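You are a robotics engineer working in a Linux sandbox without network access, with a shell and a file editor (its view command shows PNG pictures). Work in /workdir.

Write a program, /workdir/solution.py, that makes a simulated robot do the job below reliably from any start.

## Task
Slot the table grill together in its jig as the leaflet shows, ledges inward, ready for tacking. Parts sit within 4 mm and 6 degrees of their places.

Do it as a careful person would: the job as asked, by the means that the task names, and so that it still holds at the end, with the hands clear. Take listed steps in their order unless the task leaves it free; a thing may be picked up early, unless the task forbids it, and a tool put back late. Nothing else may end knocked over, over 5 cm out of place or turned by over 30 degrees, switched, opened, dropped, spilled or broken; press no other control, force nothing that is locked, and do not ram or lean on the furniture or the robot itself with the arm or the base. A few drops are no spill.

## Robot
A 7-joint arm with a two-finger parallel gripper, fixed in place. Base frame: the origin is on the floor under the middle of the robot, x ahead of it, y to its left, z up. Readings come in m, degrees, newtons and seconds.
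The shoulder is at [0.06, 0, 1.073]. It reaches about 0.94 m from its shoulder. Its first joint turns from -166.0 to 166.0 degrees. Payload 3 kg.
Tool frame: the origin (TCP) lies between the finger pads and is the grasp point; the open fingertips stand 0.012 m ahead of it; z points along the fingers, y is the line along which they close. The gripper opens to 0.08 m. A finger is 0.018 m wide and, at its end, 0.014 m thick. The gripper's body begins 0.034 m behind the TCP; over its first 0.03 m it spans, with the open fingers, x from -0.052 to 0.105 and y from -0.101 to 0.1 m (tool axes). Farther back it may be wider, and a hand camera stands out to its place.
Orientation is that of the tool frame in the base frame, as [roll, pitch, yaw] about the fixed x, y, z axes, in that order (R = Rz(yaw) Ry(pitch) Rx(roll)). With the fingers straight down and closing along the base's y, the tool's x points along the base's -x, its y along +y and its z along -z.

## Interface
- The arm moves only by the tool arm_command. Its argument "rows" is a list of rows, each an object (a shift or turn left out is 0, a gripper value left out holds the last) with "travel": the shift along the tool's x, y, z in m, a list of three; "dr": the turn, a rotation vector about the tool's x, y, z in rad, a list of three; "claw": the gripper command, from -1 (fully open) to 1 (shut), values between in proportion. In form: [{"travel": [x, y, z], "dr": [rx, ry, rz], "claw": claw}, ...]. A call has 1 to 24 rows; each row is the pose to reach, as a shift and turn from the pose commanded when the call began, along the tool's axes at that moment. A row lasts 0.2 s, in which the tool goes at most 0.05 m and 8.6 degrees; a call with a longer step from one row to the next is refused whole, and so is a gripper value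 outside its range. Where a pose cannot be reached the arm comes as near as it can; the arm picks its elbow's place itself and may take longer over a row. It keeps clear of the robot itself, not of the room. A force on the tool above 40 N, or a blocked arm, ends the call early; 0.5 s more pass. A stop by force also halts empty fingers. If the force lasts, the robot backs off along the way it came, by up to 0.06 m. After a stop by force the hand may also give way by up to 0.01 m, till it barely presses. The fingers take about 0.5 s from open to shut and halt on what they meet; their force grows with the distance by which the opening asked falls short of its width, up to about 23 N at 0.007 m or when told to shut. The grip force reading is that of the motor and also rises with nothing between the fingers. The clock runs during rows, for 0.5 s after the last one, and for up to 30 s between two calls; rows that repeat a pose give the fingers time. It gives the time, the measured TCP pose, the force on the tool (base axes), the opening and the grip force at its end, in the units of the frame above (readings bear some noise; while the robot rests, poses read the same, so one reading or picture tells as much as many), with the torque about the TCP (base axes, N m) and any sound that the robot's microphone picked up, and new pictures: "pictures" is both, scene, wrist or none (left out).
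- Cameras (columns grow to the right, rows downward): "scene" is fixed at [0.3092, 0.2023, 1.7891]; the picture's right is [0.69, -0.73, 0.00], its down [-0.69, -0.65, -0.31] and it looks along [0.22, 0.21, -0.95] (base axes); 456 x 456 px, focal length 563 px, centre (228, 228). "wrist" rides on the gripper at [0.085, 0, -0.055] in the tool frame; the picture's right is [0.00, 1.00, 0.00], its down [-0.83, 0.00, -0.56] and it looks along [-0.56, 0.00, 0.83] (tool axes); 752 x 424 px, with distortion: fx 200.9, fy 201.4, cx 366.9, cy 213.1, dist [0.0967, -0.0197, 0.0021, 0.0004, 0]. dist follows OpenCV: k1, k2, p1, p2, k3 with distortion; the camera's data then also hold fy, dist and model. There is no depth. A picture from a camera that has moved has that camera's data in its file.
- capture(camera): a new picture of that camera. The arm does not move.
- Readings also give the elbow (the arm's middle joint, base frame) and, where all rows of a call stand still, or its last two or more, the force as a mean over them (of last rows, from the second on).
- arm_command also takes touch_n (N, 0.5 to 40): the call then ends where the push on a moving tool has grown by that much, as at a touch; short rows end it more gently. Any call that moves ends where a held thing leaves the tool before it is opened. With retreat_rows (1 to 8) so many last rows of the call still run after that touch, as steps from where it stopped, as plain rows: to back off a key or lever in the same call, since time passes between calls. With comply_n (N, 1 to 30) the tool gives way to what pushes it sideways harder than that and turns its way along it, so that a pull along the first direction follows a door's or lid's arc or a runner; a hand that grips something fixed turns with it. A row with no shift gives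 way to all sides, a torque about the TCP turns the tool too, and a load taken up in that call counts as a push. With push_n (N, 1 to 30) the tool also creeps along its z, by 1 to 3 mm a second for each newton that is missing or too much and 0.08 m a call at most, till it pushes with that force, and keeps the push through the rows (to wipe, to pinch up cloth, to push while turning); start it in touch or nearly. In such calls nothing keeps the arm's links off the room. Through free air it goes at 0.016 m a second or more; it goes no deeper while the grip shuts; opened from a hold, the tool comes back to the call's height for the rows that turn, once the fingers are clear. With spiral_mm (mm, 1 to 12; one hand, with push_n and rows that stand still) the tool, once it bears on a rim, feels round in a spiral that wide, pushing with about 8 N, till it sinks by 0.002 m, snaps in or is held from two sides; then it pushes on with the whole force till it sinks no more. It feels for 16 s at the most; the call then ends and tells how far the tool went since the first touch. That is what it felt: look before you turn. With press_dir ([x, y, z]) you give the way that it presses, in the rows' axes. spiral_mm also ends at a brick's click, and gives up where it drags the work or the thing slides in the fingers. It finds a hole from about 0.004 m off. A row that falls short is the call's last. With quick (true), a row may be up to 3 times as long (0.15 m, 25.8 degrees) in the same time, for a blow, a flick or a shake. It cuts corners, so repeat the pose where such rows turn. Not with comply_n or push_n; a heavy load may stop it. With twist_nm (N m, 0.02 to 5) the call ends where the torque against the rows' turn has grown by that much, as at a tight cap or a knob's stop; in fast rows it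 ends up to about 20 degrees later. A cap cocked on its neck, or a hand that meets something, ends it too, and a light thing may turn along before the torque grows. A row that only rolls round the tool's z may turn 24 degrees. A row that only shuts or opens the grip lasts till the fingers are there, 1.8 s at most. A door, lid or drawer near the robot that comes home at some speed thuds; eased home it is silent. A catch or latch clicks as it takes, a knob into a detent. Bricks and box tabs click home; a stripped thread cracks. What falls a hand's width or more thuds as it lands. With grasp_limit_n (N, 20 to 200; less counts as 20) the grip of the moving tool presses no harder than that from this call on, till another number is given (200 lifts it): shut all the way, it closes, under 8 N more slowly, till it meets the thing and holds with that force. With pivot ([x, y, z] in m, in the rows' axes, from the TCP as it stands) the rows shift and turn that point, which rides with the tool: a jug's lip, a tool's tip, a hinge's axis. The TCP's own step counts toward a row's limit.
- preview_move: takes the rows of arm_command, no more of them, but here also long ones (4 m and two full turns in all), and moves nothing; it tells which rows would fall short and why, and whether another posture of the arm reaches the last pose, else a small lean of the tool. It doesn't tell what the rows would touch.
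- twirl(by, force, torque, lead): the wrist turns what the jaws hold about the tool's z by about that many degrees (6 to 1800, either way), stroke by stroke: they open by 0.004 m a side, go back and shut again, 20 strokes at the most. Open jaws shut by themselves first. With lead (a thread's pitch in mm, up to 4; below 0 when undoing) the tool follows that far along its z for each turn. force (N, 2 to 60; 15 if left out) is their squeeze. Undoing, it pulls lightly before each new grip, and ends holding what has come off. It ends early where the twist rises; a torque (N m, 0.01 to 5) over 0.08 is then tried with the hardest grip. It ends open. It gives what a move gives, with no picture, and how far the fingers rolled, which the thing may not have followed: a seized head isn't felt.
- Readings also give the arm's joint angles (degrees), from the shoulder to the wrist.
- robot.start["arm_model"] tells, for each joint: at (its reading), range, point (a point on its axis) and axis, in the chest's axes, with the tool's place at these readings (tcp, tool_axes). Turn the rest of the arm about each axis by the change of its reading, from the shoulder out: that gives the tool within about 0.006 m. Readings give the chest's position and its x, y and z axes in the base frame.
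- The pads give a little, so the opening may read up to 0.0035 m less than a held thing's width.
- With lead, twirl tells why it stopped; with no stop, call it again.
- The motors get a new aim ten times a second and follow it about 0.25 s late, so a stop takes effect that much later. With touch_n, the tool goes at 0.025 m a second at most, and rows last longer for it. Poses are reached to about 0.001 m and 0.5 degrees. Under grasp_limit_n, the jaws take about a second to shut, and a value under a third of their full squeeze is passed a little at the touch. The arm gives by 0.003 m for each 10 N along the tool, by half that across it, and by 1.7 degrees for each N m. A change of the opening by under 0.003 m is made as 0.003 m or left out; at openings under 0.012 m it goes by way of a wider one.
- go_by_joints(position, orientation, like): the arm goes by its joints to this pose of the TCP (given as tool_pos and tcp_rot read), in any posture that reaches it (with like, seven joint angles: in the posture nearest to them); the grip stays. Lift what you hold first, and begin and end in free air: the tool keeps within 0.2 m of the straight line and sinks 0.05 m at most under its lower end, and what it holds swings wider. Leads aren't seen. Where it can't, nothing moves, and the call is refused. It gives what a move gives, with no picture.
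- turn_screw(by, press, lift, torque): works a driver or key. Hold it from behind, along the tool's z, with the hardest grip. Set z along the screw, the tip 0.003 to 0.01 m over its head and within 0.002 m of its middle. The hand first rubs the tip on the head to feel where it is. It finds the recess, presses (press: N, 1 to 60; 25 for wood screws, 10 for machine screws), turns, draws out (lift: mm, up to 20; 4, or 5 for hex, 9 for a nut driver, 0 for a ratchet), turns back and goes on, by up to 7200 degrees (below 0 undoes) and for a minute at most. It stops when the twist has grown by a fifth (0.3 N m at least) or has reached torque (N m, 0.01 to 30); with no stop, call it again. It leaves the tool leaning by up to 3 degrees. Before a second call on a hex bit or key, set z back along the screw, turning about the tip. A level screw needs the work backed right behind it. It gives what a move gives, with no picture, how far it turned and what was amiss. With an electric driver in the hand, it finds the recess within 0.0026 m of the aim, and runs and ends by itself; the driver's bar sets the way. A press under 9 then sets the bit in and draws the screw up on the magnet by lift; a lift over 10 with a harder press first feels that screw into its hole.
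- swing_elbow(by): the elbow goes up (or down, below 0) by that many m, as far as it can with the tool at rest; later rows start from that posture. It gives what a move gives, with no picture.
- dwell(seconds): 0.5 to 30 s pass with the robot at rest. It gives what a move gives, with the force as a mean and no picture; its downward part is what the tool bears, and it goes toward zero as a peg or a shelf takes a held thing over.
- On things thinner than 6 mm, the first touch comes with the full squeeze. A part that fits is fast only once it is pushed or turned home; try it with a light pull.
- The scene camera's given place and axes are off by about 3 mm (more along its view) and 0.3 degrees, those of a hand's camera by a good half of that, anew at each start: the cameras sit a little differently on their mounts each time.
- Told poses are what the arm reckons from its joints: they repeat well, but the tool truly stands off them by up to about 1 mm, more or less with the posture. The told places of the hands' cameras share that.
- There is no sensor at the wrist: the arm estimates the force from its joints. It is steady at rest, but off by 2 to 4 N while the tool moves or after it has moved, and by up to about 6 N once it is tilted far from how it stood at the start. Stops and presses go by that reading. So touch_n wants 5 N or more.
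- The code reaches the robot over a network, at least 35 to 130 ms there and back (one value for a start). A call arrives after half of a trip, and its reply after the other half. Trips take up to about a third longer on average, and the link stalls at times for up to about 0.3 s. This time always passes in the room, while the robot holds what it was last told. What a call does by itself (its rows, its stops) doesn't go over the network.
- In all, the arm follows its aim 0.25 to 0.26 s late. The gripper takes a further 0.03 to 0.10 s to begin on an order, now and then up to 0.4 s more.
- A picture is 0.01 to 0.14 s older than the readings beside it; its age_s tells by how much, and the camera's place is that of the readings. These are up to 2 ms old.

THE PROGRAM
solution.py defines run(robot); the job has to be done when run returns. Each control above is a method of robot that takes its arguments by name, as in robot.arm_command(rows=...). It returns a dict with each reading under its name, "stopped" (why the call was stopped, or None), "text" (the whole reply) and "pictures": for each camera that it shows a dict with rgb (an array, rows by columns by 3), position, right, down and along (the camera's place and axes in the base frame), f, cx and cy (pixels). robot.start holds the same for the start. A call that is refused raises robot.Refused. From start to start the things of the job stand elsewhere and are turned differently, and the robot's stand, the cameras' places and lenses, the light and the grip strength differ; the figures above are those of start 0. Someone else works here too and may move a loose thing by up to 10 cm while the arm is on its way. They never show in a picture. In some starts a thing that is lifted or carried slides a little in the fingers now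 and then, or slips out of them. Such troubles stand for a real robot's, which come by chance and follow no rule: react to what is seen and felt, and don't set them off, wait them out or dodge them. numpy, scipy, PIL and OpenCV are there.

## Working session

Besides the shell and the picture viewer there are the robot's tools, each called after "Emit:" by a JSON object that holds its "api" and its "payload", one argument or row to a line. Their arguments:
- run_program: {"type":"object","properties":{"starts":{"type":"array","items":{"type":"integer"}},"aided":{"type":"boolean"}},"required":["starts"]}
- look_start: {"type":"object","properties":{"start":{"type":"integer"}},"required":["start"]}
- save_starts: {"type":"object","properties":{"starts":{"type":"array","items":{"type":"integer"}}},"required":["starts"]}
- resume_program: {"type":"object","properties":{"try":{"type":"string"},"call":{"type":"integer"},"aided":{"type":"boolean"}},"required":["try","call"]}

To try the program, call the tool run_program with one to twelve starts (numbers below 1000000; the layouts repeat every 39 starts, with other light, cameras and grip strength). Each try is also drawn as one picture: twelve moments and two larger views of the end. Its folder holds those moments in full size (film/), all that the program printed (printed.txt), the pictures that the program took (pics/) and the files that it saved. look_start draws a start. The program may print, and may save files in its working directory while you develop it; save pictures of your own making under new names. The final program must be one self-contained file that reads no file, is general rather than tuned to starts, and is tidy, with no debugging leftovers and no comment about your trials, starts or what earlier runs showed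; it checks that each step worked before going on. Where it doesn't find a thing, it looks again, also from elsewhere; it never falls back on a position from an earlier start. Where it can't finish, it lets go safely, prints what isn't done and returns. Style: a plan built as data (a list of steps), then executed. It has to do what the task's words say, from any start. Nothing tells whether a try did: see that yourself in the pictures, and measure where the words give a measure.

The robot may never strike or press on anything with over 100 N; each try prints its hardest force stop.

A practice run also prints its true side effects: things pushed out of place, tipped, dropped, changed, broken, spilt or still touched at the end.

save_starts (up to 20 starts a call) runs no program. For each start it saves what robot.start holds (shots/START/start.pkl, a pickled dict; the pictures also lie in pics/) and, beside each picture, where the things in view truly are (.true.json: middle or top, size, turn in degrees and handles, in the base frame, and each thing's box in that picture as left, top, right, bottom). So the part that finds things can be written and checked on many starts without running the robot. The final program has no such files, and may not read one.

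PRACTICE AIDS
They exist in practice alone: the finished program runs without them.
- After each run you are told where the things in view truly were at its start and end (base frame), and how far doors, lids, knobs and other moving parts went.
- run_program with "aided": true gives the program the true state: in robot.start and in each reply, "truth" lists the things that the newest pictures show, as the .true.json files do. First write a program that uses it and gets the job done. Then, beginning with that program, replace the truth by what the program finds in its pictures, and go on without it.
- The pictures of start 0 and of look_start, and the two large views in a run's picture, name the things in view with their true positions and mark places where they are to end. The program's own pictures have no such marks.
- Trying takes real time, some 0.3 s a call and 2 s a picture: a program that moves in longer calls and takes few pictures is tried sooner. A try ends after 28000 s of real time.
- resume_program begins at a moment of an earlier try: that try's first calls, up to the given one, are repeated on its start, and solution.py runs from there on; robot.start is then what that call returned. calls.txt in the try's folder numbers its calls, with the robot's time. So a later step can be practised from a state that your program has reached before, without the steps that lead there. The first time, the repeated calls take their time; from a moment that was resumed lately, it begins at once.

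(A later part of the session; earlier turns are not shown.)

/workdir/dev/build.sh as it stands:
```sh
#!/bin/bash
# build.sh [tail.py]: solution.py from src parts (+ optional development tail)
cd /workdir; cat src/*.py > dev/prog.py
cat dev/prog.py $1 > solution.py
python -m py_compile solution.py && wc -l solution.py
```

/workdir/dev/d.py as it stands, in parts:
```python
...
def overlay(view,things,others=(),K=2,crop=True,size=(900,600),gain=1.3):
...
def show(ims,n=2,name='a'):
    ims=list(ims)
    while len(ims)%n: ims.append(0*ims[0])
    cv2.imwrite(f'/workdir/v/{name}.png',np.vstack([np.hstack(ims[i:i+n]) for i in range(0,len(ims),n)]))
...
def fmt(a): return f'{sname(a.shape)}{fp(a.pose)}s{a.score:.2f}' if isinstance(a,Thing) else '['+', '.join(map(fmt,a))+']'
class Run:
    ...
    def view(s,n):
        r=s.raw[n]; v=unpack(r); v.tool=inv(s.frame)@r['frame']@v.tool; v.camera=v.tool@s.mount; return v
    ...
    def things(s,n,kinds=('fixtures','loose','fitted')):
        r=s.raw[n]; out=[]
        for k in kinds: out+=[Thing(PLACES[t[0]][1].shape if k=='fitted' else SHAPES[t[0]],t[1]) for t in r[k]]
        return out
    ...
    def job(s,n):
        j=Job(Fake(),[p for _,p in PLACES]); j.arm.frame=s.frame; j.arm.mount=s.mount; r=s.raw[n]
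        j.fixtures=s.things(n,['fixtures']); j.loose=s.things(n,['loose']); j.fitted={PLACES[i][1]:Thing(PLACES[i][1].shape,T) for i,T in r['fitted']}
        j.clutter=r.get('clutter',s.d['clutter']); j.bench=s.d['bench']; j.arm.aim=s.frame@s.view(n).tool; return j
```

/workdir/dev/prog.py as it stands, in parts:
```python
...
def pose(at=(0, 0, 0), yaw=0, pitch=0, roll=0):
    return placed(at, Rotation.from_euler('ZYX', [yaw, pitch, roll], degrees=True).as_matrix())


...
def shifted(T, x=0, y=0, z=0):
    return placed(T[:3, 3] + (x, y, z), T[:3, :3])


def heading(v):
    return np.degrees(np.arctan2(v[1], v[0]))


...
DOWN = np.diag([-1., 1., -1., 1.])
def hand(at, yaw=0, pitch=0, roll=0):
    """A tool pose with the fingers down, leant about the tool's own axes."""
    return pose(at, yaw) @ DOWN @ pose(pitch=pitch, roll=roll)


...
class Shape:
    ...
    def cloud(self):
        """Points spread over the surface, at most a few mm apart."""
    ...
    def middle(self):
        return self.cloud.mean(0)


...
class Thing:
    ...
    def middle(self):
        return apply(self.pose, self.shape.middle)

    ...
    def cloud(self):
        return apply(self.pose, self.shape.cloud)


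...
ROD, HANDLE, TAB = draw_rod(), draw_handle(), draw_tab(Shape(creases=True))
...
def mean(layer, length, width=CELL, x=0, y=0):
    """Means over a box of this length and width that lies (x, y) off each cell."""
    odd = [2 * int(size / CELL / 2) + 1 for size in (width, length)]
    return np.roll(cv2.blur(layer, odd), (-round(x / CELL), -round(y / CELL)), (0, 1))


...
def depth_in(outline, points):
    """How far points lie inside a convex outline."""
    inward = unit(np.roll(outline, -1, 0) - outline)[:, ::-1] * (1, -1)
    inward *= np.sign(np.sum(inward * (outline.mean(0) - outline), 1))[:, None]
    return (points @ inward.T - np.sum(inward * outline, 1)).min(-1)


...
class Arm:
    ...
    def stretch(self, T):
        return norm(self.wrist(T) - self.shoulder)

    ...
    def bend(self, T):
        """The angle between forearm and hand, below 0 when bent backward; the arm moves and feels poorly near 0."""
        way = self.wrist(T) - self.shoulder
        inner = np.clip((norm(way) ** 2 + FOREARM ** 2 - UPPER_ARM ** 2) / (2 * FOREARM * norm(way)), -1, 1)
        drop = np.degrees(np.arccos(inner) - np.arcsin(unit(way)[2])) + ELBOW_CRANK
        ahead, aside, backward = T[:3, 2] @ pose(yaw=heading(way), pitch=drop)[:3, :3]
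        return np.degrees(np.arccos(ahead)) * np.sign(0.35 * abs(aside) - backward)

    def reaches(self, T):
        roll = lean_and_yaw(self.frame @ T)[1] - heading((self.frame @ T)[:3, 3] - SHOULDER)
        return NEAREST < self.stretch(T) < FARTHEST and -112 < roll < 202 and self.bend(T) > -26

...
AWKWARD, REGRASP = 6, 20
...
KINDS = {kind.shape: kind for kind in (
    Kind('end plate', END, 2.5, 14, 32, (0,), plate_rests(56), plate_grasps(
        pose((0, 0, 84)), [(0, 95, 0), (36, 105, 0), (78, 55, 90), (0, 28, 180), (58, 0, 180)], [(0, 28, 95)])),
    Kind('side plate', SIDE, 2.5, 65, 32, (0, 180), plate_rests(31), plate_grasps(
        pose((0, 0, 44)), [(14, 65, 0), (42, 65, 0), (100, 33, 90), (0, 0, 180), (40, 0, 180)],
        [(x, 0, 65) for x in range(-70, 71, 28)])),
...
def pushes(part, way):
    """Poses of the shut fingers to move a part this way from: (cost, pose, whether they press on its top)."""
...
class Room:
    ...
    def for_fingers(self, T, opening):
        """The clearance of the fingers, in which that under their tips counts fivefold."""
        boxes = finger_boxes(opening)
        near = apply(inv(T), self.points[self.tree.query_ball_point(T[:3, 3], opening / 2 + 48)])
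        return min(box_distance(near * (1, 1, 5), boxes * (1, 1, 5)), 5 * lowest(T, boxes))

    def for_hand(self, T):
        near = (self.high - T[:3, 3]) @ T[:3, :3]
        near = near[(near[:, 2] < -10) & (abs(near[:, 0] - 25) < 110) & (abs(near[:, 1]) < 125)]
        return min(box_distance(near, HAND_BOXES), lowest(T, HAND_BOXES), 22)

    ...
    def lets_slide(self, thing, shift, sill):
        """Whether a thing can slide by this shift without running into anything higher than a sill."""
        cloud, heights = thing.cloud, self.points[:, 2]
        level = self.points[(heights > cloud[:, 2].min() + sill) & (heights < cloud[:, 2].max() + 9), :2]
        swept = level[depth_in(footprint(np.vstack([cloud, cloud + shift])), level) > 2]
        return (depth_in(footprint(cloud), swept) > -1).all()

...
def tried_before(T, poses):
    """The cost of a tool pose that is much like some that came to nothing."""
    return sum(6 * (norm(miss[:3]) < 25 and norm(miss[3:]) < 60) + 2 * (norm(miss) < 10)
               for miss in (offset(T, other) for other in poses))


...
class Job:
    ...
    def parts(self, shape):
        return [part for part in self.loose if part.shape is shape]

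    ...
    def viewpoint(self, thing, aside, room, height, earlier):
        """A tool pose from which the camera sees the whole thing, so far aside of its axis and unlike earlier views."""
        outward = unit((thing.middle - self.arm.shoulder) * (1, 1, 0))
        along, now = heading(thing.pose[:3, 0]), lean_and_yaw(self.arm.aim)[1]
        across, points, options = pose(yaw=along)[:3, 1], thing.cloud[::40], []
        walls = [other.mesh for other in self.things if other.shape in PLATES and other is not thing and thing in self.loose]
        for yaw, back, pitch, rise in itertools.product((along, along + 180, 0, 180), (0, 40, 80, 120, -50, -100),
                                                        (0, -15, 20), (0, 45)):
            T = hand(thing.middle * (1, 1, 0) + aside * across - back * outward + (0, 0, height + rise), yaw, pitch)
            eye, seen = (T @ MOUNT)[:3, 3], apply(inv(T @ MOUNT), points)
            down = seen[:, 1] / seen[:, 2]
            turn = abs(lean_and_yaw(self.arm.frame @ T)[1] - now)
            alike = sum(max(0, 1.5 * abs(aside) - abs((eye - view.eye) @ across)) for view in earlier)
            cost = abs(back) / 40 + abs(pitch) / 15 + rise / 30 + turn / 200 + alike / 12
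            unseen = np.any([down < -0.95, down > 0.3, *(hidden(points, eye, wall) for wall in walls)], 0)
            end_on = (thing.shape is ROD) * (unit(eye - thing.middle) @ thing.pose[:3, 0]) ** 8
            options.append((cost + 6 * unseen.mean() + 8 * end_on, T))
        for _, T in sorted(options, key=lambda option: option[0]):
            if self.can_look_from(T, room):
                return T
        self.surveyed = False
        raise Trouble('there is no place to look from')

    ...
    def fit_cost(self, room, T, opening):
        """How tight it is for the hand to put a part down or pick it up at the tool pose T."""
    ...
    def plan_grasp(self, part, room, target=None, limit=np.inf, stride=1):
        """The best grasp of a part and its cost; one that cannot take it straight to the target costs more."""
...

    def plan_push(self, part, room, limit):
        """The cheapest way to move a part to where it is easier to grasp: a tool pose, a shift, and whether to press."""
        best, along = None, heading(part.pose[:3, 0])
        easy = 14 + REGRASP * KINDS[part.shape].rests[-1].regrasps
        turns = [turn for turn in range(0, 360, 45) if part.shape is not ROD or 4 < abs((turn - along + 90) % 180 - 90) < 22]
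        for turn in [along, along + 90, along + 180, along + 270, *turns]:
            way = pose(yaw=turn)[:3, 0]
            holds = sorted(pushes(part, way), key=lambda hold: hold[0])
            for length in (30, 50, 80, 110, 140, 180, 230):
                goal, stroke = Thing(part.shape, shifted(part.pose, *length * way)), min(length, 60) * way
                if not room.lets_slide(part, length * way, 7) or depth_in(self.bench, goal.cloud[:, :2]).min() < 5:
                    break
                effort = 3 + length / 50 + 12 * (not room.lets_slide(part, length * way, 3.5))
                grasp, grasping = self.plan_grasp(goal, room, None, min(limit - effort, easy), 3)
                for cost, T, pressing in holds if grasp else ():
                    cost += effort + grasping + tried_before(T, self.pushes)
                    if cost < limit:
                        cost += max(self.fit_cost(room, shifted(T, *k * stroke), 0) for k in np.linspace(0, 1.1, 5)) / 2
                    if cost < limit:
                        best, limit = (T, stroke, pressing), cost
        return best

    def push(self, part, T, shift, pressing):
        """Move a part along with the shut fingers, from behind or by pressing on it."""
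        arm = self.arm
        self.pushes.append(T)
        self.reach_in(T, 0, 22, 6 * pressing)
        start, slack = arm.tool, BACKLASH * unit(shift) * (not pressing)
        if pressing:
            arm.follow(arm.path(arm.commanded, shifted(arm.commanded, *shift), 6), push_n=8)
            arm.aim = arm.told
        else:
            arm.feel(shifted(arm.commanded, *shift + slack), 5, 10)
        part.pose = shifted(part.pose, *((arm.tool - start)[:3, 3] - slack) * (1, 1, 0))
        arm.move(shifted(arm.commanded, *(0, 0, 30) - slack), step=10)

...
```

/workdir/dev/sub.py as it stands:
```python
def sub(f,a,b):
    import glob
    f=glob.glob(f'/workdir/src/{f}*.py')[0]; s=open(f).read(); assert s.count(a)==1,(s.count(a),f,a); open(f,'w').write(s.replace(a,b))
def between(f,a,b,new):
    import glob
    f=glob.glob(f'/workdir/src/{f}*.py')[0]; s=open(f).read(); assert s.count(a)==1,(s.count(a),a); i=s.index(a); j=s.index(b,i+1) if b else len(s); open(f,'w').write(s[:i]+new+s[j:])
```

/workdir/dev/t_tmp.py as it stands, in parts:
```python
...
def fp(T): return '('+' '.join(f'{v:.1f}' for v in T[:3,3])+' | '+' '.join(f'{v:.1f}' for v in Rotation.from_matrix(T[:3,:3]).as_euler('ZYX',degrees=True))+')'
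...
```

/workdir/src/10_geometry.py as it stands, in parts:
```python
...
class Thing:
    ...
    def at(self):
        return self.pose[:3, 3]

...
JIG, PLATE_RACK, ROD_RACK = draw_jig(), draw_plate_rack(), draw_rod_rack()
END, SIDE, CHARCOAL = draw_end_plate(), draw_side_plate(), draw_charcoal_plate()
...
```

```bash
cd /workdir; sed -n '/^def draw_jig/,/^JIG, PLATE/p' src/10_geometry.py; grep -n "def slits" -A6 src/*.py; cd dev; cat > b_.py <<'EOF'
from d import *
r=Run('038_start322')
th=r.things(95)
p=[t for t in th if t.shape is SIDE and t.at[2]<20][0]
rack=[t for t in th if t.shape is PLATE_RACK][0]
print(fmt(p),p.middle)
show([overlay(r.view(n),[p,rack],th,K=3,size=(700,500)) for n in (93,94)])
EOF
python b_.py
```

```text
def draw_jig():
    shape = Shape().box((-95, 95), (-115, 115), (0, 8))
    for x, y in itertools.product((1, -1), (80, -80)):
        for side in (1, -1):
            jaw = [(14, 8), (1.75, 8), (1.75, 19), (3.75, 22), (14, 22)]
            shape.prism([(y + side * a, z) for a, z in jaw], 'yz', (x * 52.4, x * 78.4))
        stop = [(87.9, 8), (78.4, 8), (78.4, 19), (80.4, 22), (87.9, 22)]
        shape.prism([(x * a, z) for a, z in stop], 'xz', (y - 14, y + 14))
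        shape.box((x * 77, x * 89), (y / 2 - 6, y / 2 + 6), (8, 14), False)
    return shape


def draw_end_plate():
    half = [(30, 28), (46, 0), (75.5, 0), (78, 2.5), (78, 105), (63.8, 105), (61.8, 102), (61.8, 70),
            (58.2, 70), (58.2, 102), (56.2, 105), (17, 105), (15.5, 103.5), (15.5, 95)]
    return Shape(creases=True).prism(mirrored(half), 'xz', (-1.5, 1.5)).box((-35, 35), (1.5, 13.5), (42, 45))


def draw_side_plate():
    half = [(76.2, 0), (78.2, 3), (78.2, 30), (81.8, 30), (81.8, 3), (83.8, 0), (96, 0), (100, 4), (100, 65)]
    notch = [(6.4, 65), (5.4, 63), (5.4, 56)]
    half += [(at + x, z) for at in (56, 28) for x, z in mirrored(notch)] + notch
    return Shape(creases=True).prism(mirrored(half), 'xz', (-1.5, 1.5))


def draw_tab(shape):
    return shape.prism(mirrored([(28, 3), (23, 28)]), 'xz', (-2, 2))


def draw_charcoal_plate():
    shape = Shape().box((-76.3, 76.3), (-56.3, 56.3), (0, 3))
    for x, y in itertools.product(span(59.1, 19.7), (-39.6, -19.8, 19.8, 39.6)):
        shape.ring((x, y), -4.2, 'xy', 3)
    return draw_tab(shape)


def draw_rod():
    shape = Shape().cylinder((0, 0), 5, 'yz', (-75, 75))
    return shape.ring((0, 0), 4.6, 'yz', -75, -1).ring((0, 0), 4.6, 'yz', 75)


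def draw_handle():
    shape = Shape(creases=True).prism(mirrored([(1.75, 14), (1.75, 2), (3.25, 0), (6, 0), (6, 24)]), 'xz', (-15, 15))
    shape.cylinder((44, 11), 11, 'xz', (-35, 35))
    for side in (1, -1):
        shape.cylinder((side * 10, 12), 2.5, 'yz', (6, 33)).ring((44, 11), 10, 'xz', side * 35, side)
    return shape


def draw_plate_rack():
    slit = [(-3.6, 28), (-1.9, 25), (-1.9, 6), (1.9, 6), (1.9, 25), (3.6, 28)]
    rail = [(-82.5, 0), (-82.5, 28)] + [(at + y, z) for at in SLITS for y, z in slit] + [(82.5, 28), (82.5, 0)]
    shape = Shape(creases=True).prism(rail, 'yz', (50, 70)).prism(rail, 'yz', (-70, -50))
    return shape.box((-50, 50), (-56, -42), (0, 5)).box((-50, 50), (42, 56), (0, 5))


def draw_rod_rack():
    notches = [(at + y, z) for at in span(80, 40) for y, z in ((-6.5, 20), (-6.5, 15), (6.5, 15), (6.5, 20))]
    rail = [(-91.5, 0), (-91.5, 20)] + notches + [(91.5, 20), (91.5, 0)]
    return Shape().prism(rail, 'yz', (49, 61)).prism(rail, 'yz', (-61, -49)).box((-49, 49), (-10, 10), (0, 8))


def draw_fingers(gap):
    shape = Shape()
    finger = [(-1, 13), (16, 13), (17, -8), (32, -24), (34, -40), (10, -40), (7, -12), (-1, -12)]
    for side in (1, -1):
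        shape.prism([(side * (gap / 2 + y), z) for y, z in finger], 'yz', (-11, 11), False)
    return shape


JIG, PLATE_RACK, ROD_RACK = draw_jig(), draw_plate_rack(), draw_rod_rack()
src/30_find.py:182:def slits(rack):
src/30_find.py-183-    """The poses of plates that stand in the rack."""
src/30_find.py-184-    return [rack.pose @ pose((0, y, RACK_FLOOR)) for y in SLITS]
src/30_find.py-185-
src/30_find.py-186-
src/30_find.py-187-class Map:
src/30_find.py-188-    """The bench as seen from above, put together from views for any height."""
SIDE(10.5 236.7 7.0 | -97.4 -0.0 90.0)s0.00 [-21.1  240.78   7.  ]
```

View /workdir/v/a.png

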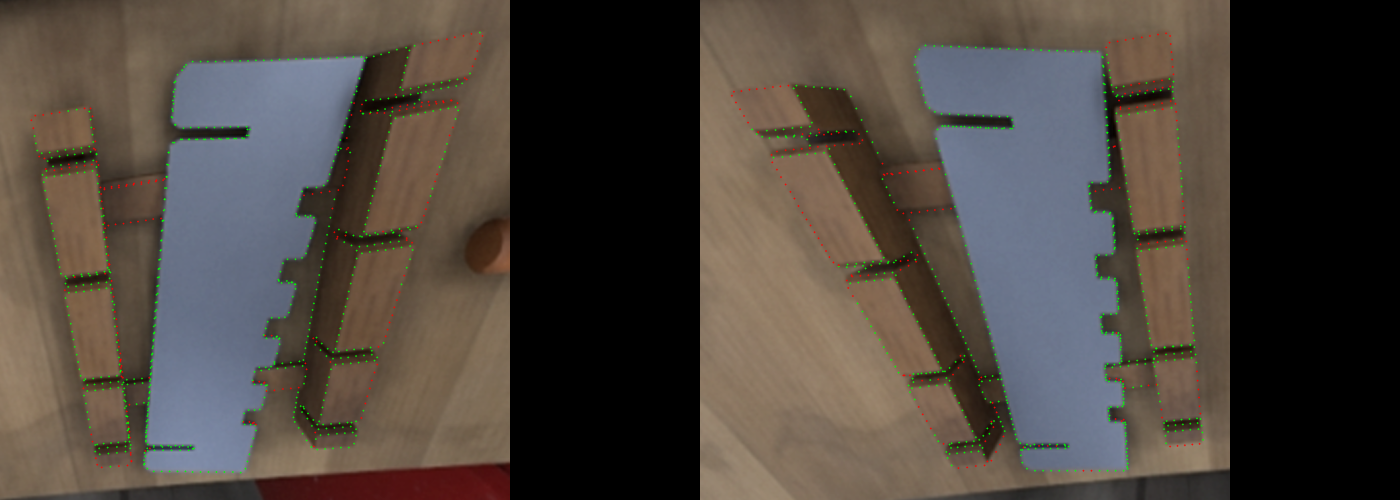

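```bash
cd /workdir/dev; grep -n "locate\|plan_push\|look [0-9]" ../runs/038_start308/log.txt | awk '$2+0>120 && $2+0<260' | grep -v "c[0-9]*  look" | cut -c1-150 | head -20; cat > b_.py <<'EOF'
from d import *
def explain(j,part,turns):
    room=j.room(part)
    for turn in turns:
        way=pose(yaw=turn)[:3,0]; holds=sorted(pushes(part,way),key=lambda h:h[0])
        for length in (30,50,80,110,140,180,230):
            goal=Thing(part.shape,shifted(part.pose,*length*way)); stroke=min(length,60)*way
            a=room.lets_slide(part,length*way,7); dep=depth_in(j.bench,goal.cloud[:,:2]).min()
            if not a: print(f'{turn:.0f} {length} blocked'); break
            g=j.plan_grasp(goal,room,None,60,3)[1]
            hc=[(c+max(j.fit_cost(room,shifted(T,*k*stroke),0) for k in np.linspace(0,1.1,5))/2,p) for c,T,p in holds]
            print(f'{turn:.0f} {length} edge {dep:.0f} mid {depth_in(j.bench,goal.middle[:2]):.0f} sill {room.lets_slide(part,length*way,3.5)} grasp {g:.1f} hold',min(hc,default=None))
if __name__=='__main__':
    r=Run('038_start322'); j=r.job(95)
    p=[t for t in j.loose if t.shape is SIDE][0]
    explain(j,p,(90,82.6,270))
EOF
python b_.py
```

```text
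74: 128.2 c47       look 19 tool(-113.2 -234.0 48.0 | 0.0 -0.2 0.3) gap 9.0
90: 135.6 c52    locate ROD(15.9 142.2 6.1 | 171.4 -0.3 0.0)s1.00
93: 155.1 c55     look 20 tool(8.0 88.2 145.2 | 0.0 0.0 0.3) gap 80.0
96: 162.6 c58     look 21 tool(24.0 196.7 145.2 | 171.5 -0.2 0.1) gap 80.0
97: 162.6 c58    plan_push ROD(15.3 141.4 8.9 | 172.2 -3.0 0.0)s1.00 room inf
98: 162.6 c58    plan_push -> None  cpu 5
105: 193.8 c61   look 22 tool(60.3 60.6 190.3 | 0.2 10.2 -0.1) gap 80.0
107: 196.9 c63   look 23 tool(60.3 -129.5 189.7 | 0.3 10.2 -0.1) gap 80.0
109: 200.1 c65   look 24 tool(30.2 -289.8 189.9 | 0.3 10.2 -0.1) gap 80.0
111: 203.0 c67   look 25 tool(-30.2 -419.6 190.0 | 0.3 10.2 -0.1) gap 80.0
113: 205.9 c69   look 26 tool(-139.5 -329.1 190.3 | 0.2 10.2 -0.1) gap 80.0
115: 209.4 c71   look 27 tool(-149.7 -89.8 190.3 | 0.3 10.2 -0.1) gap 80.0
117: 213.0 c73   look 28 tool(-149.7 160.1 190.4 | 0.2 10.0 0.1) gap 80.0
119: 216.1 c75   look 29 tool(-9.4 260.0 190.8 | 0.2 10.0 0.1) gap 80.0
121: 219.4 c77   look 30 tool(-39.9 60.3 190.5 | 0.2 10.0 0.0) gap 80.0
123: 222.5 c79   look 31 tool(-39.4 -79.8 190.8 | 0.2 9.9 0.0) gap 80.0
125: 228.7 c81   look 32 tool(-109.2 60.2 190.2 | 135.1 9.8 0.1) gap 80.0
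127: 232.4 c83   look 33 tool(-109.7 -200.1 190.1 | 135.1 9.8 0.1) gap 80.0
147: 232.4 c83    locate ROD(16.4 142.2 6.0 | 171.5 -0.7 0.0)s1.00
90 30 edge -14 mid 89 sill True grasp 38.1 hold (np.float64(1.3778034078724581), True)
90 50 edge -34 mid 69 sill True grasp 33.1 hold (np.float64(1.6039265005991712), True)
90 80 edge -64 mid 39 sill True grasp 27.9 hold (np.float64(1.6119140263434075), True)
90 110 edge -94 mid 9 sill True grasp 27.1 hold (np.float64(1.6119140263434075), True)
90 140 edge -124 mid -21 sill True grasp 27.6 hold (np.float64(1.6119140263434075), True)
90 180 edge -164 mid -61 sill True grasp 29.6 hold (np.float64(1.6119140263434075), True)
90 230 edge -214 mid -111 sill True grasp 32.9 hold (np.float64(1.6119140263434075), True)
83 30 edge -14 mid 89 sill True grasp 38.1 hold (np.float64(1.2349673220183304), True)
83 50 edge -34 mid 70 sill True grasp 33.3 hold (np.float64(1.445820879114043), True)
83 80 edge -64 mid 40 sill True grasp 27.9 hold (np.float64(1.6721128255943298), True)
83 110 edge -93 mid 10 sill True grasp 27.1 hold (np.float64(1.6721128255943298), True)
83 140 edge -123 mid -20 sill True grasp 27.5 hold (np.float64(1.6721128255943298), True)
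83 180 edge -163 mid -59 sill True grasp 29.5 hold (np.float64(1.6721128255943298), True)
83 230 edge -212 mid -109 sill True grasp 32.8 hold (np.float64(1.6721128255943298), True)
270 30 edge 46 mid 149 sill True grasp 60.0 hold (np.float64(1.3835930691818754), True)
270 50 edge 66 mid 169 sill True grasp 60.0 hold (np.float64(1.7855986773194168), True)
270 80 blocked
```

```bash
cd /workdir/dev; cat > c_.py <<'EOF'
from b_ import *
r=Run('038_start308'); j=r.job(21)
p=min(j.parts(ROD),key=lambda p:norm(p.at-(16,142,5)))
for P in (pose((15.3,141.4,8.9),172.2,-3),pose((15.9,142.2,5),171)):
    p.pose=P; print(fp(P))
    explain(j,p,(heading(P[:3,0]),heading(P[:3,0])-180,0,180))
print('later'); j=r.job(len(r.raw)-1); p=min(j.parts(ROD),key=lambda p:norm(p.at-(16,142,5))); print(fmt(p)); P=p.pose
explain(j,p,(heading(P[:3,0]),heading(P[:3,0])-180,0,180))
show([overlay(r.view(n),[p],r.things(n),K=3,size=(700,400),crop=False) for n in (20,21)])
EOF
python c_.py | sed 's/np.float64//; s/\(\.[0-9]\)[0-9]*)/\1/'
```

```text
(15.3 141.4 8.9 | 172.2 -3.0 0.0
172 30 blocked
-8 30 edge 160 mid 223 sill True grasp 11.3 hold ((inf), False)
-8 50 edge 140 mid 215 sill True grasp 8.6 hold ((inf), False)
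-8 80 edge 110 mid 185 sill True grasp 4.8 hold ((inf), False)
-8 110 edge 80 mid 155 sill True grasp 3.9 hold ((inf), False)
-8 140 blocked
0 30 blocked
180 30 blocked
(15.9 142.2 5.0 | 171.0 0.0 0.0
171 30 blocked
-9 30 edge 159 mid 222 sill True grasp 12.8 hold ((3.5, True)
-9 50 edge 139 mid 214 sill True grasp 9.8 hold ((inf), False)
-9 80 edge 110 mid 185 sill True grasp 8.3 hold ((inf), False)
-9 110 edge 80 mid 155 sill True grasp 6.8 hold ((inf), False)
-9 140 blocked
0 30 blocked
180 30 blocked
later
ROD(18.0 142.3 6.4 | 170.8 -0.3 0.0s0.00
171 30 blocked
-9 30 edge 157 mid 222 sill True grasp 8.8 hold ((inf), False)
-9 50 edge 137 mid 212 sill True grasp 6.4 hold ((inf), False)
-9 80 edge 108 mid 182 sill True grasp 2.5 hold ((inf), False)
-9 110 edge 78 mid 153 sill True grasp 1.8 hold ((inf), False)
-9 140 blocked
0 30 blocked
180 30 blocked
```

View /workdir/v/a.png

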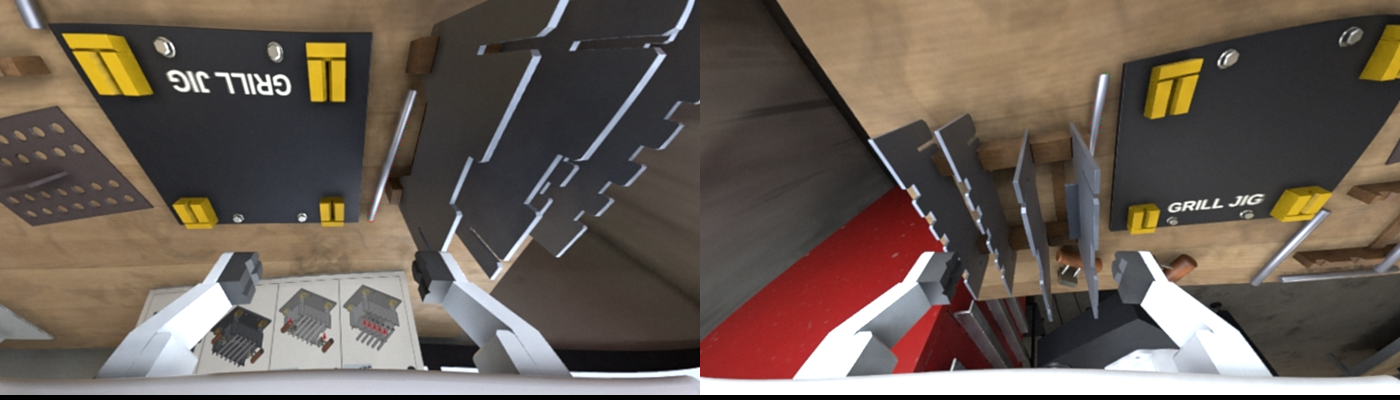

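```bash
cd /workdir/dev; sed -n '/def fit_cost/,/def plan_grasp/p' ../src/60_job.py; cat > c_.py <<'EOF'
from b_ import *
r=Run('038_start308')
for n in (21,len(r.raw)-1):
    j=r.job(n); p=min(j.parts(ROD),key=lambda p:norm(p.at-(16,142,5))); p.pose=pose((15.9,142.2,5),171); room=j.room(p); way=pose(yaw=-9)[:3,0]
    rows=[]
    for c,T,pr in pushes(p,way):
        Ts=[shifted(T,*k*way) for k in (0,33,66)]
        rows.append((min(min(room.for_hand(P),room.for_fingers(P,0)) for P in Ts[:2]),fp(T@DOWN),pr,[round(room.for_hand(P),1) for P in Ts],[round(room.for_fingers(P,0),1) for P in Ts],[j.arm.reaches(P) for P in Ts],[round(j.arm.stretch(P)) for P in Ts],[round(j.arm.bend(P)) for P in Ts],[round(j.fit_cost(room,P,0),1) for P in Ts]))
    for x in sorted(rows,key=lambda x:-x[0])[:9]: print(*x[1:])
    print()
EOF
python c_.py | sed 's/np.float64//g; s/np.//g; s/[()]//g'
```

```text
    def fit_cost(self, room, T, opening):
        """How tight it is for the hand to put a part down or pick it up at the tool pose T."""
        cost = room.tightness(T, opening)
        possible = (cost < np.inf and -T[2, 2] > np.cos(np.radians(MOST_LEAN))
                    and all(self.arm.reaches(shifted(T, z=z)) for z in (0, 40))
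                    and room.for_points(self.arm.forearm(T), 99) > FOREARM_RADIUS)
        beyond = max(0, -depth_in(self.bench, (T[:3, 3] - 150 * T[:3, 2])[:2]))
        return cost + beyond / 15 + np.clip(18 - self.arm.bend(T), 0, 18) / 4 if possible else np.inf

    def best_turn(self, room, target, grasp, relative):
        """Of the poses that the target stands for, the one easiest for a part so held, and its cost."""
        if abs(relative[1, 1]) < 0.9:
            return None, np.inf
        poses = [target.pose @ pose(yaw=turn) for turn in KINDS[target.shape].turns]
        costs = [self.fit_cost(room, T @ inv(relative), grasp.width + 4)
                 + abs(heading((T @ inv(relative) @ DOWN)[:3, 0])) / 360 for T in poses]
        return poses[np.argmin(costs)], min(costs)

    def plan_grasp(self, part, room, target=None, limit=np.inf, stride=1):
94.1 129.8 24.5 | -9.0 20.0 0.0 True [2.0, 6.7, -12.6] [8.5, 49.2, 49.2] [True_, False_, False_] [683, 714, 745] [73, 83, 90] [5.0, inf, inf]
90.0 130.5 22.1 | 171.0 0.0 0.0 True [1.8, 2.1, -13.2] [9.2, 14.6, 49.2] [True_, True_, True_] [612, 642, 672] [40, 44, 50] [5.1, 4.9, inf]
77.5 132.4 23.5 | 171.0 -10.0 0.0 True [1.3, 0.5, -11.9] [5.3, 21.8, 49.3] [True_, True_, True_] [632, 663, 694] [53, 59, 66] [inf, inf, inf]
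79.6 132.1 24.5 | -9.0 20.0 0.0 True [-0.3, 4.3, -2.4] [4.7, 21.8, 49.2] [True_, True_, False_] [669, 700, 731] [70, 78, 90] [inf, 3.9, inf]
92.1 130.1 23.5 | -9.0 10.0 -0.0 True [-0.4, 4.6, 4.6] [9.4, 36.0, 49.3] [True_, True_, True_] [646, 677, 707] [56, 62, 70] [inf, 3.7, 3.7]
77.5 132.4 23.5 | -9.0 10.0 -0.0 True [-2.0, 2.7, 6.7] [5.3, 21.8, 49.3] [True_, True_, True_] [632, 663, 694] [53, 59, 66] [inf, 4.7, 2.7]
90.0 130.5 22.1 | -9.0 0.0 0.0 True [-2.0, 2.3, 7.3] [9.2, 14.6, 49.2] [True_, True_, True_] [612, 642, 672] [40, 44, 50] [inf, 4.8, 2.4]
75.4 132.8 22.1 | 171.0 0.0 0.0 True [-6.6, 4.3, -9.9] [9.2, 9.2, 49.2] [True_, True_, True_] [598, 629, 659] [38, 42, 47] [inf, 3.9, inf]
75.4 132.8 22.1 | -9.0 0.0 0.0 True [-6.6, 0.3, 4.9] [9.2, 9.2, 49.2] [True_, True_, True_] [598, 629, 659] [38, 42, 47] [inf, inf, 3.5]

-41.2 151.2 22.1 | -99.0 0.0 0.0 True [0.2, 6.5, 2.3] [10.7, 15.9, -2.8] [False_, False_, False_] [494, 522, 552] [25, 28, 31] [inf, inf, inf]
94.1 129.8 24.5 | -9.0 20.0 0.0 True [-2.4, 11.1, -14.2] [8.5, 49.2, 49.2] [True_, False_, False_] [683, 714, 745] [73, 83, 90] [inf, inf, inf]
17.1 142.0 22.1 | -99.0 0.0 0.0 True [3.4, -1.3, -4.8] [-2.7, -1.5, 9.2] [False_, False_, False_] [545, 575, 605] [31, 34, 39] [inf, inf, inf]
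-12.0 146.6 22.1 | -99.0 0.0 0.0 True [7.2, 2.6, -3.4] [18.2, -2.8, -0.8] [False_, False_, False_] [519, 549, 578] [28, 31, 35] [inf, inf, inf]
90.0 130.5 22.1 | -99.0 0.0 0.0 True [-4.8, 2.0, -18.7] [9.2, 10.5, 49.2] [False_, True_, True_] [612, 642, 672] [40, 44, 50] [inf, 5.0, inf]
22.0 141.2 22.2 | -99.0 0.0 0.0 True [2.6, -4.9, -4.8] [-2.8, -0.8, 9.3] [False_, False_, False_] [550, 579, 609] [31, 35, 39] [inf, inf, inf]
-12.0 146.6 22.1 | 81.0 0.0 0.0 True [-5.7, -5.7, -6.1] [18.2, -2.8, -0.8] [True_, True_, True_] [519, 549, 578] [28, 31, 35] [inf, inf, inf]
17.1 142.0 22.1 | 81.0 0.0 0.0 True [-4.6, -5.8, -10.0] [-2.7, -1.5, 9.2] [True_, True_, True_] [545, 575, 605] [31, 34, 39] [inf, inf, inf]
22.0 141.2 22.2 | 81.0 0.0 0.0 True [-4.3, -6.1, -10.7] [-2.8, -0.8, 9.3] [True_, True_, True_] [550, 579, 609] [31, 35, 39] [inf, inf, inf]
```

```bash
cd /workdir/dev; cat > a_.py <<'EOF'
from sub import *
between('60','    def plan_push(self','    def push(self','''    def plan_slide(self, part, way, room, limit):
        """How far a part had best slide this way to be easier to grasp, and the cost; None where it gains nothing."""
        best, easy = None, 14 + REGRASP * KINDS[part.shape].rests[-1].regrasps
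        for length in (30, 50, 80, 110, 140, 180, 230):
            goal = Thing(part.shape, shifted(part.pose, *length * way))
            overhangs = depth_in(self.bench, goal.cloud[:, :2]).min() < 5
            if not room.lets_slide(part, length * way, 7) or overhangs and depth_in(self.bench, goal.middle[:2]) < 55:
                break
            effort = 3 + length / 50 + 6 * overhangs + 12 * (not room.lets_slide(part, length * way, 3.5))
            grasp, cost = self.plan_grasp(goal, room, None, min(limit - effort, easy), 3)
            if grasp:
                best, limit = length, effort + cost
        return best, limit

    def plan_push(self, part, room, limit):
        """The cheapest way to move a part to where it is easier to grasp: a tool pose, a shift, and whether to press."""
        best, along = None, heading(part.pose[:3, 0])
        turns = [turn for turn in range(0, 360, 45) if part.shape is not ROD or 4 < abs((turn - along + 90) % 180 - 90) < 22]
        for turn in [along, along + 90, along + 180, along + 270, *turns]:
            way = pose(yaw=turn)[:3, 0]
            length, effort = self.plan_slide(part, way, room, limit)
            holds = sorted(pushes(part, way), key=lambda hold: hold[0]) if length else []
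            for (cost, T, pressing), stroke in itertools.product(holds, (60, 30, 15)):
                stroke = min(length, stroke)
                cost += effort + (min(length, 60) - stroke) / 15 + tried_before(T, self.pushes)
                for share in np.linspace(0, 1.1, 5):
                    if cost < limit:
                        cost += self.fit_cost(room, shifted(T, *share * stroke * way), 0) / 8
                if cost < limit:
                    best, limit = (T, stroke * way, pressing), cost
        return best

''')
sub('60','''        for yaw, back, pitch, rise in itertools.product((along, along + 180, 0, 180), (0, 40, 80, 120, -50, -100),
                                                        (0, -15, 20), (0, 45)):
            T = hand(thing.middle * (1, 1, 0) + aside * across - back * outward + (0, 0, height + rise), yaw, pitch)
''','''        for yaw, back, pitch, rise, share in itertools.product((along, along + 180, 0, 180), (0, 40, 80, 120, -50, -100),
                                                               (0, -15, 20), (0, 45), (1, 0.1) if walls else (1,)):
            at = thing.middle * (1, 1, 0) + share * aside * across - back * outward
            T = hand(at + (0, 0, height + rise), yaw, pitch)
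''')
sub('60',"cost = abs(back) / 40 + abs(pitch) / 15 + rise / 30 + turn / 200 + alike / 12","cost = abs(back) / 40 + abs(pitch) / 15 + rise / 30 + turn / 200 + alike / 12 + (1 - share) / 2")
sub('60',"options.append((cost + 6 * unseen.mean() + 8 * end_on, T))","options.append((cost + 9 * unseen.mean() + 8 * end_on, T))")
EOF
python a_.py; ./build.sh; cat > c_.py <<'EOF'
from b_ import *
r=Run('038_start308')
for n in (21,len(r.raw)-1):
  for P in (pose((15.9,142.2,5),171),pose((15.9,143,5),171),pose((14.9,141.5,5.5),171.5)):
    j=r.job(n); p=min(j.parts(ROD),key=lambda p:norm(p.at-(16,142,5))); p.pose=P; room=j.room(p)
    t=time.time(); q=j.plan_push(p,room,np.inf); print(n,q and (fp(q[0]@DOWN),q[1],q[2]),round(time.time()-t))
j=r.job(20); p=min(j.parts(ROD),key=lambda p:norm(p.at-(16,142,5))); t=time.time()
T=j.viewpoint(p,-55,j.room(),145,[r.view(20)]); print(fp(T@DOWN),time.time()-t)
r=Run('038_start322'); j=r.job(95); p=[t for t in j.loose if t.shape is SIDE][0]
t=time.time(); q=j.plan_push(p,j.room(p),np.inf); print(q and (fp(q[0]@DOWN),q[1],q[2]),round(time.time()-t))
r=Run('038_start328'); th=r.things(17); p=min([t for t in th if t.shape is ROD],key=lambda t:norm(t.at-(-75,-190,9)))
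show([overlay(r.view(n),[p],th,K=3,size=(700,400),crop=False) for n in (8,11,12,16)])
EOF
python c_.py | sed 's/np.float64//g; s/np.//g'
```

```text
2297 solution.py
21 ('(90.0 130.5 22.1 | 171.0 0.0 0.0)', array([29.63, -4.69,  0.  ]), True) 7
21 ('(92.1 130.9 23.5 | 171.0 -10.0 0.0)', array([14.82, -2.35,  0.  ]), True) 5
21 ('(89.1 130.4 22.7 | 171.5 0.0 0.0)', array([29.67, -4.43,  0.  ]), True) 4
318 None 3
318 None 3
318 None 3
(16.8 147.7 145.0 | 180.0 0.0 0.0) 0.22898030281066895
('(-15.4 311.8 20.8 | 90.0 0.0 0.0)', array([ 0., 50.,  0.]), True) 7
```

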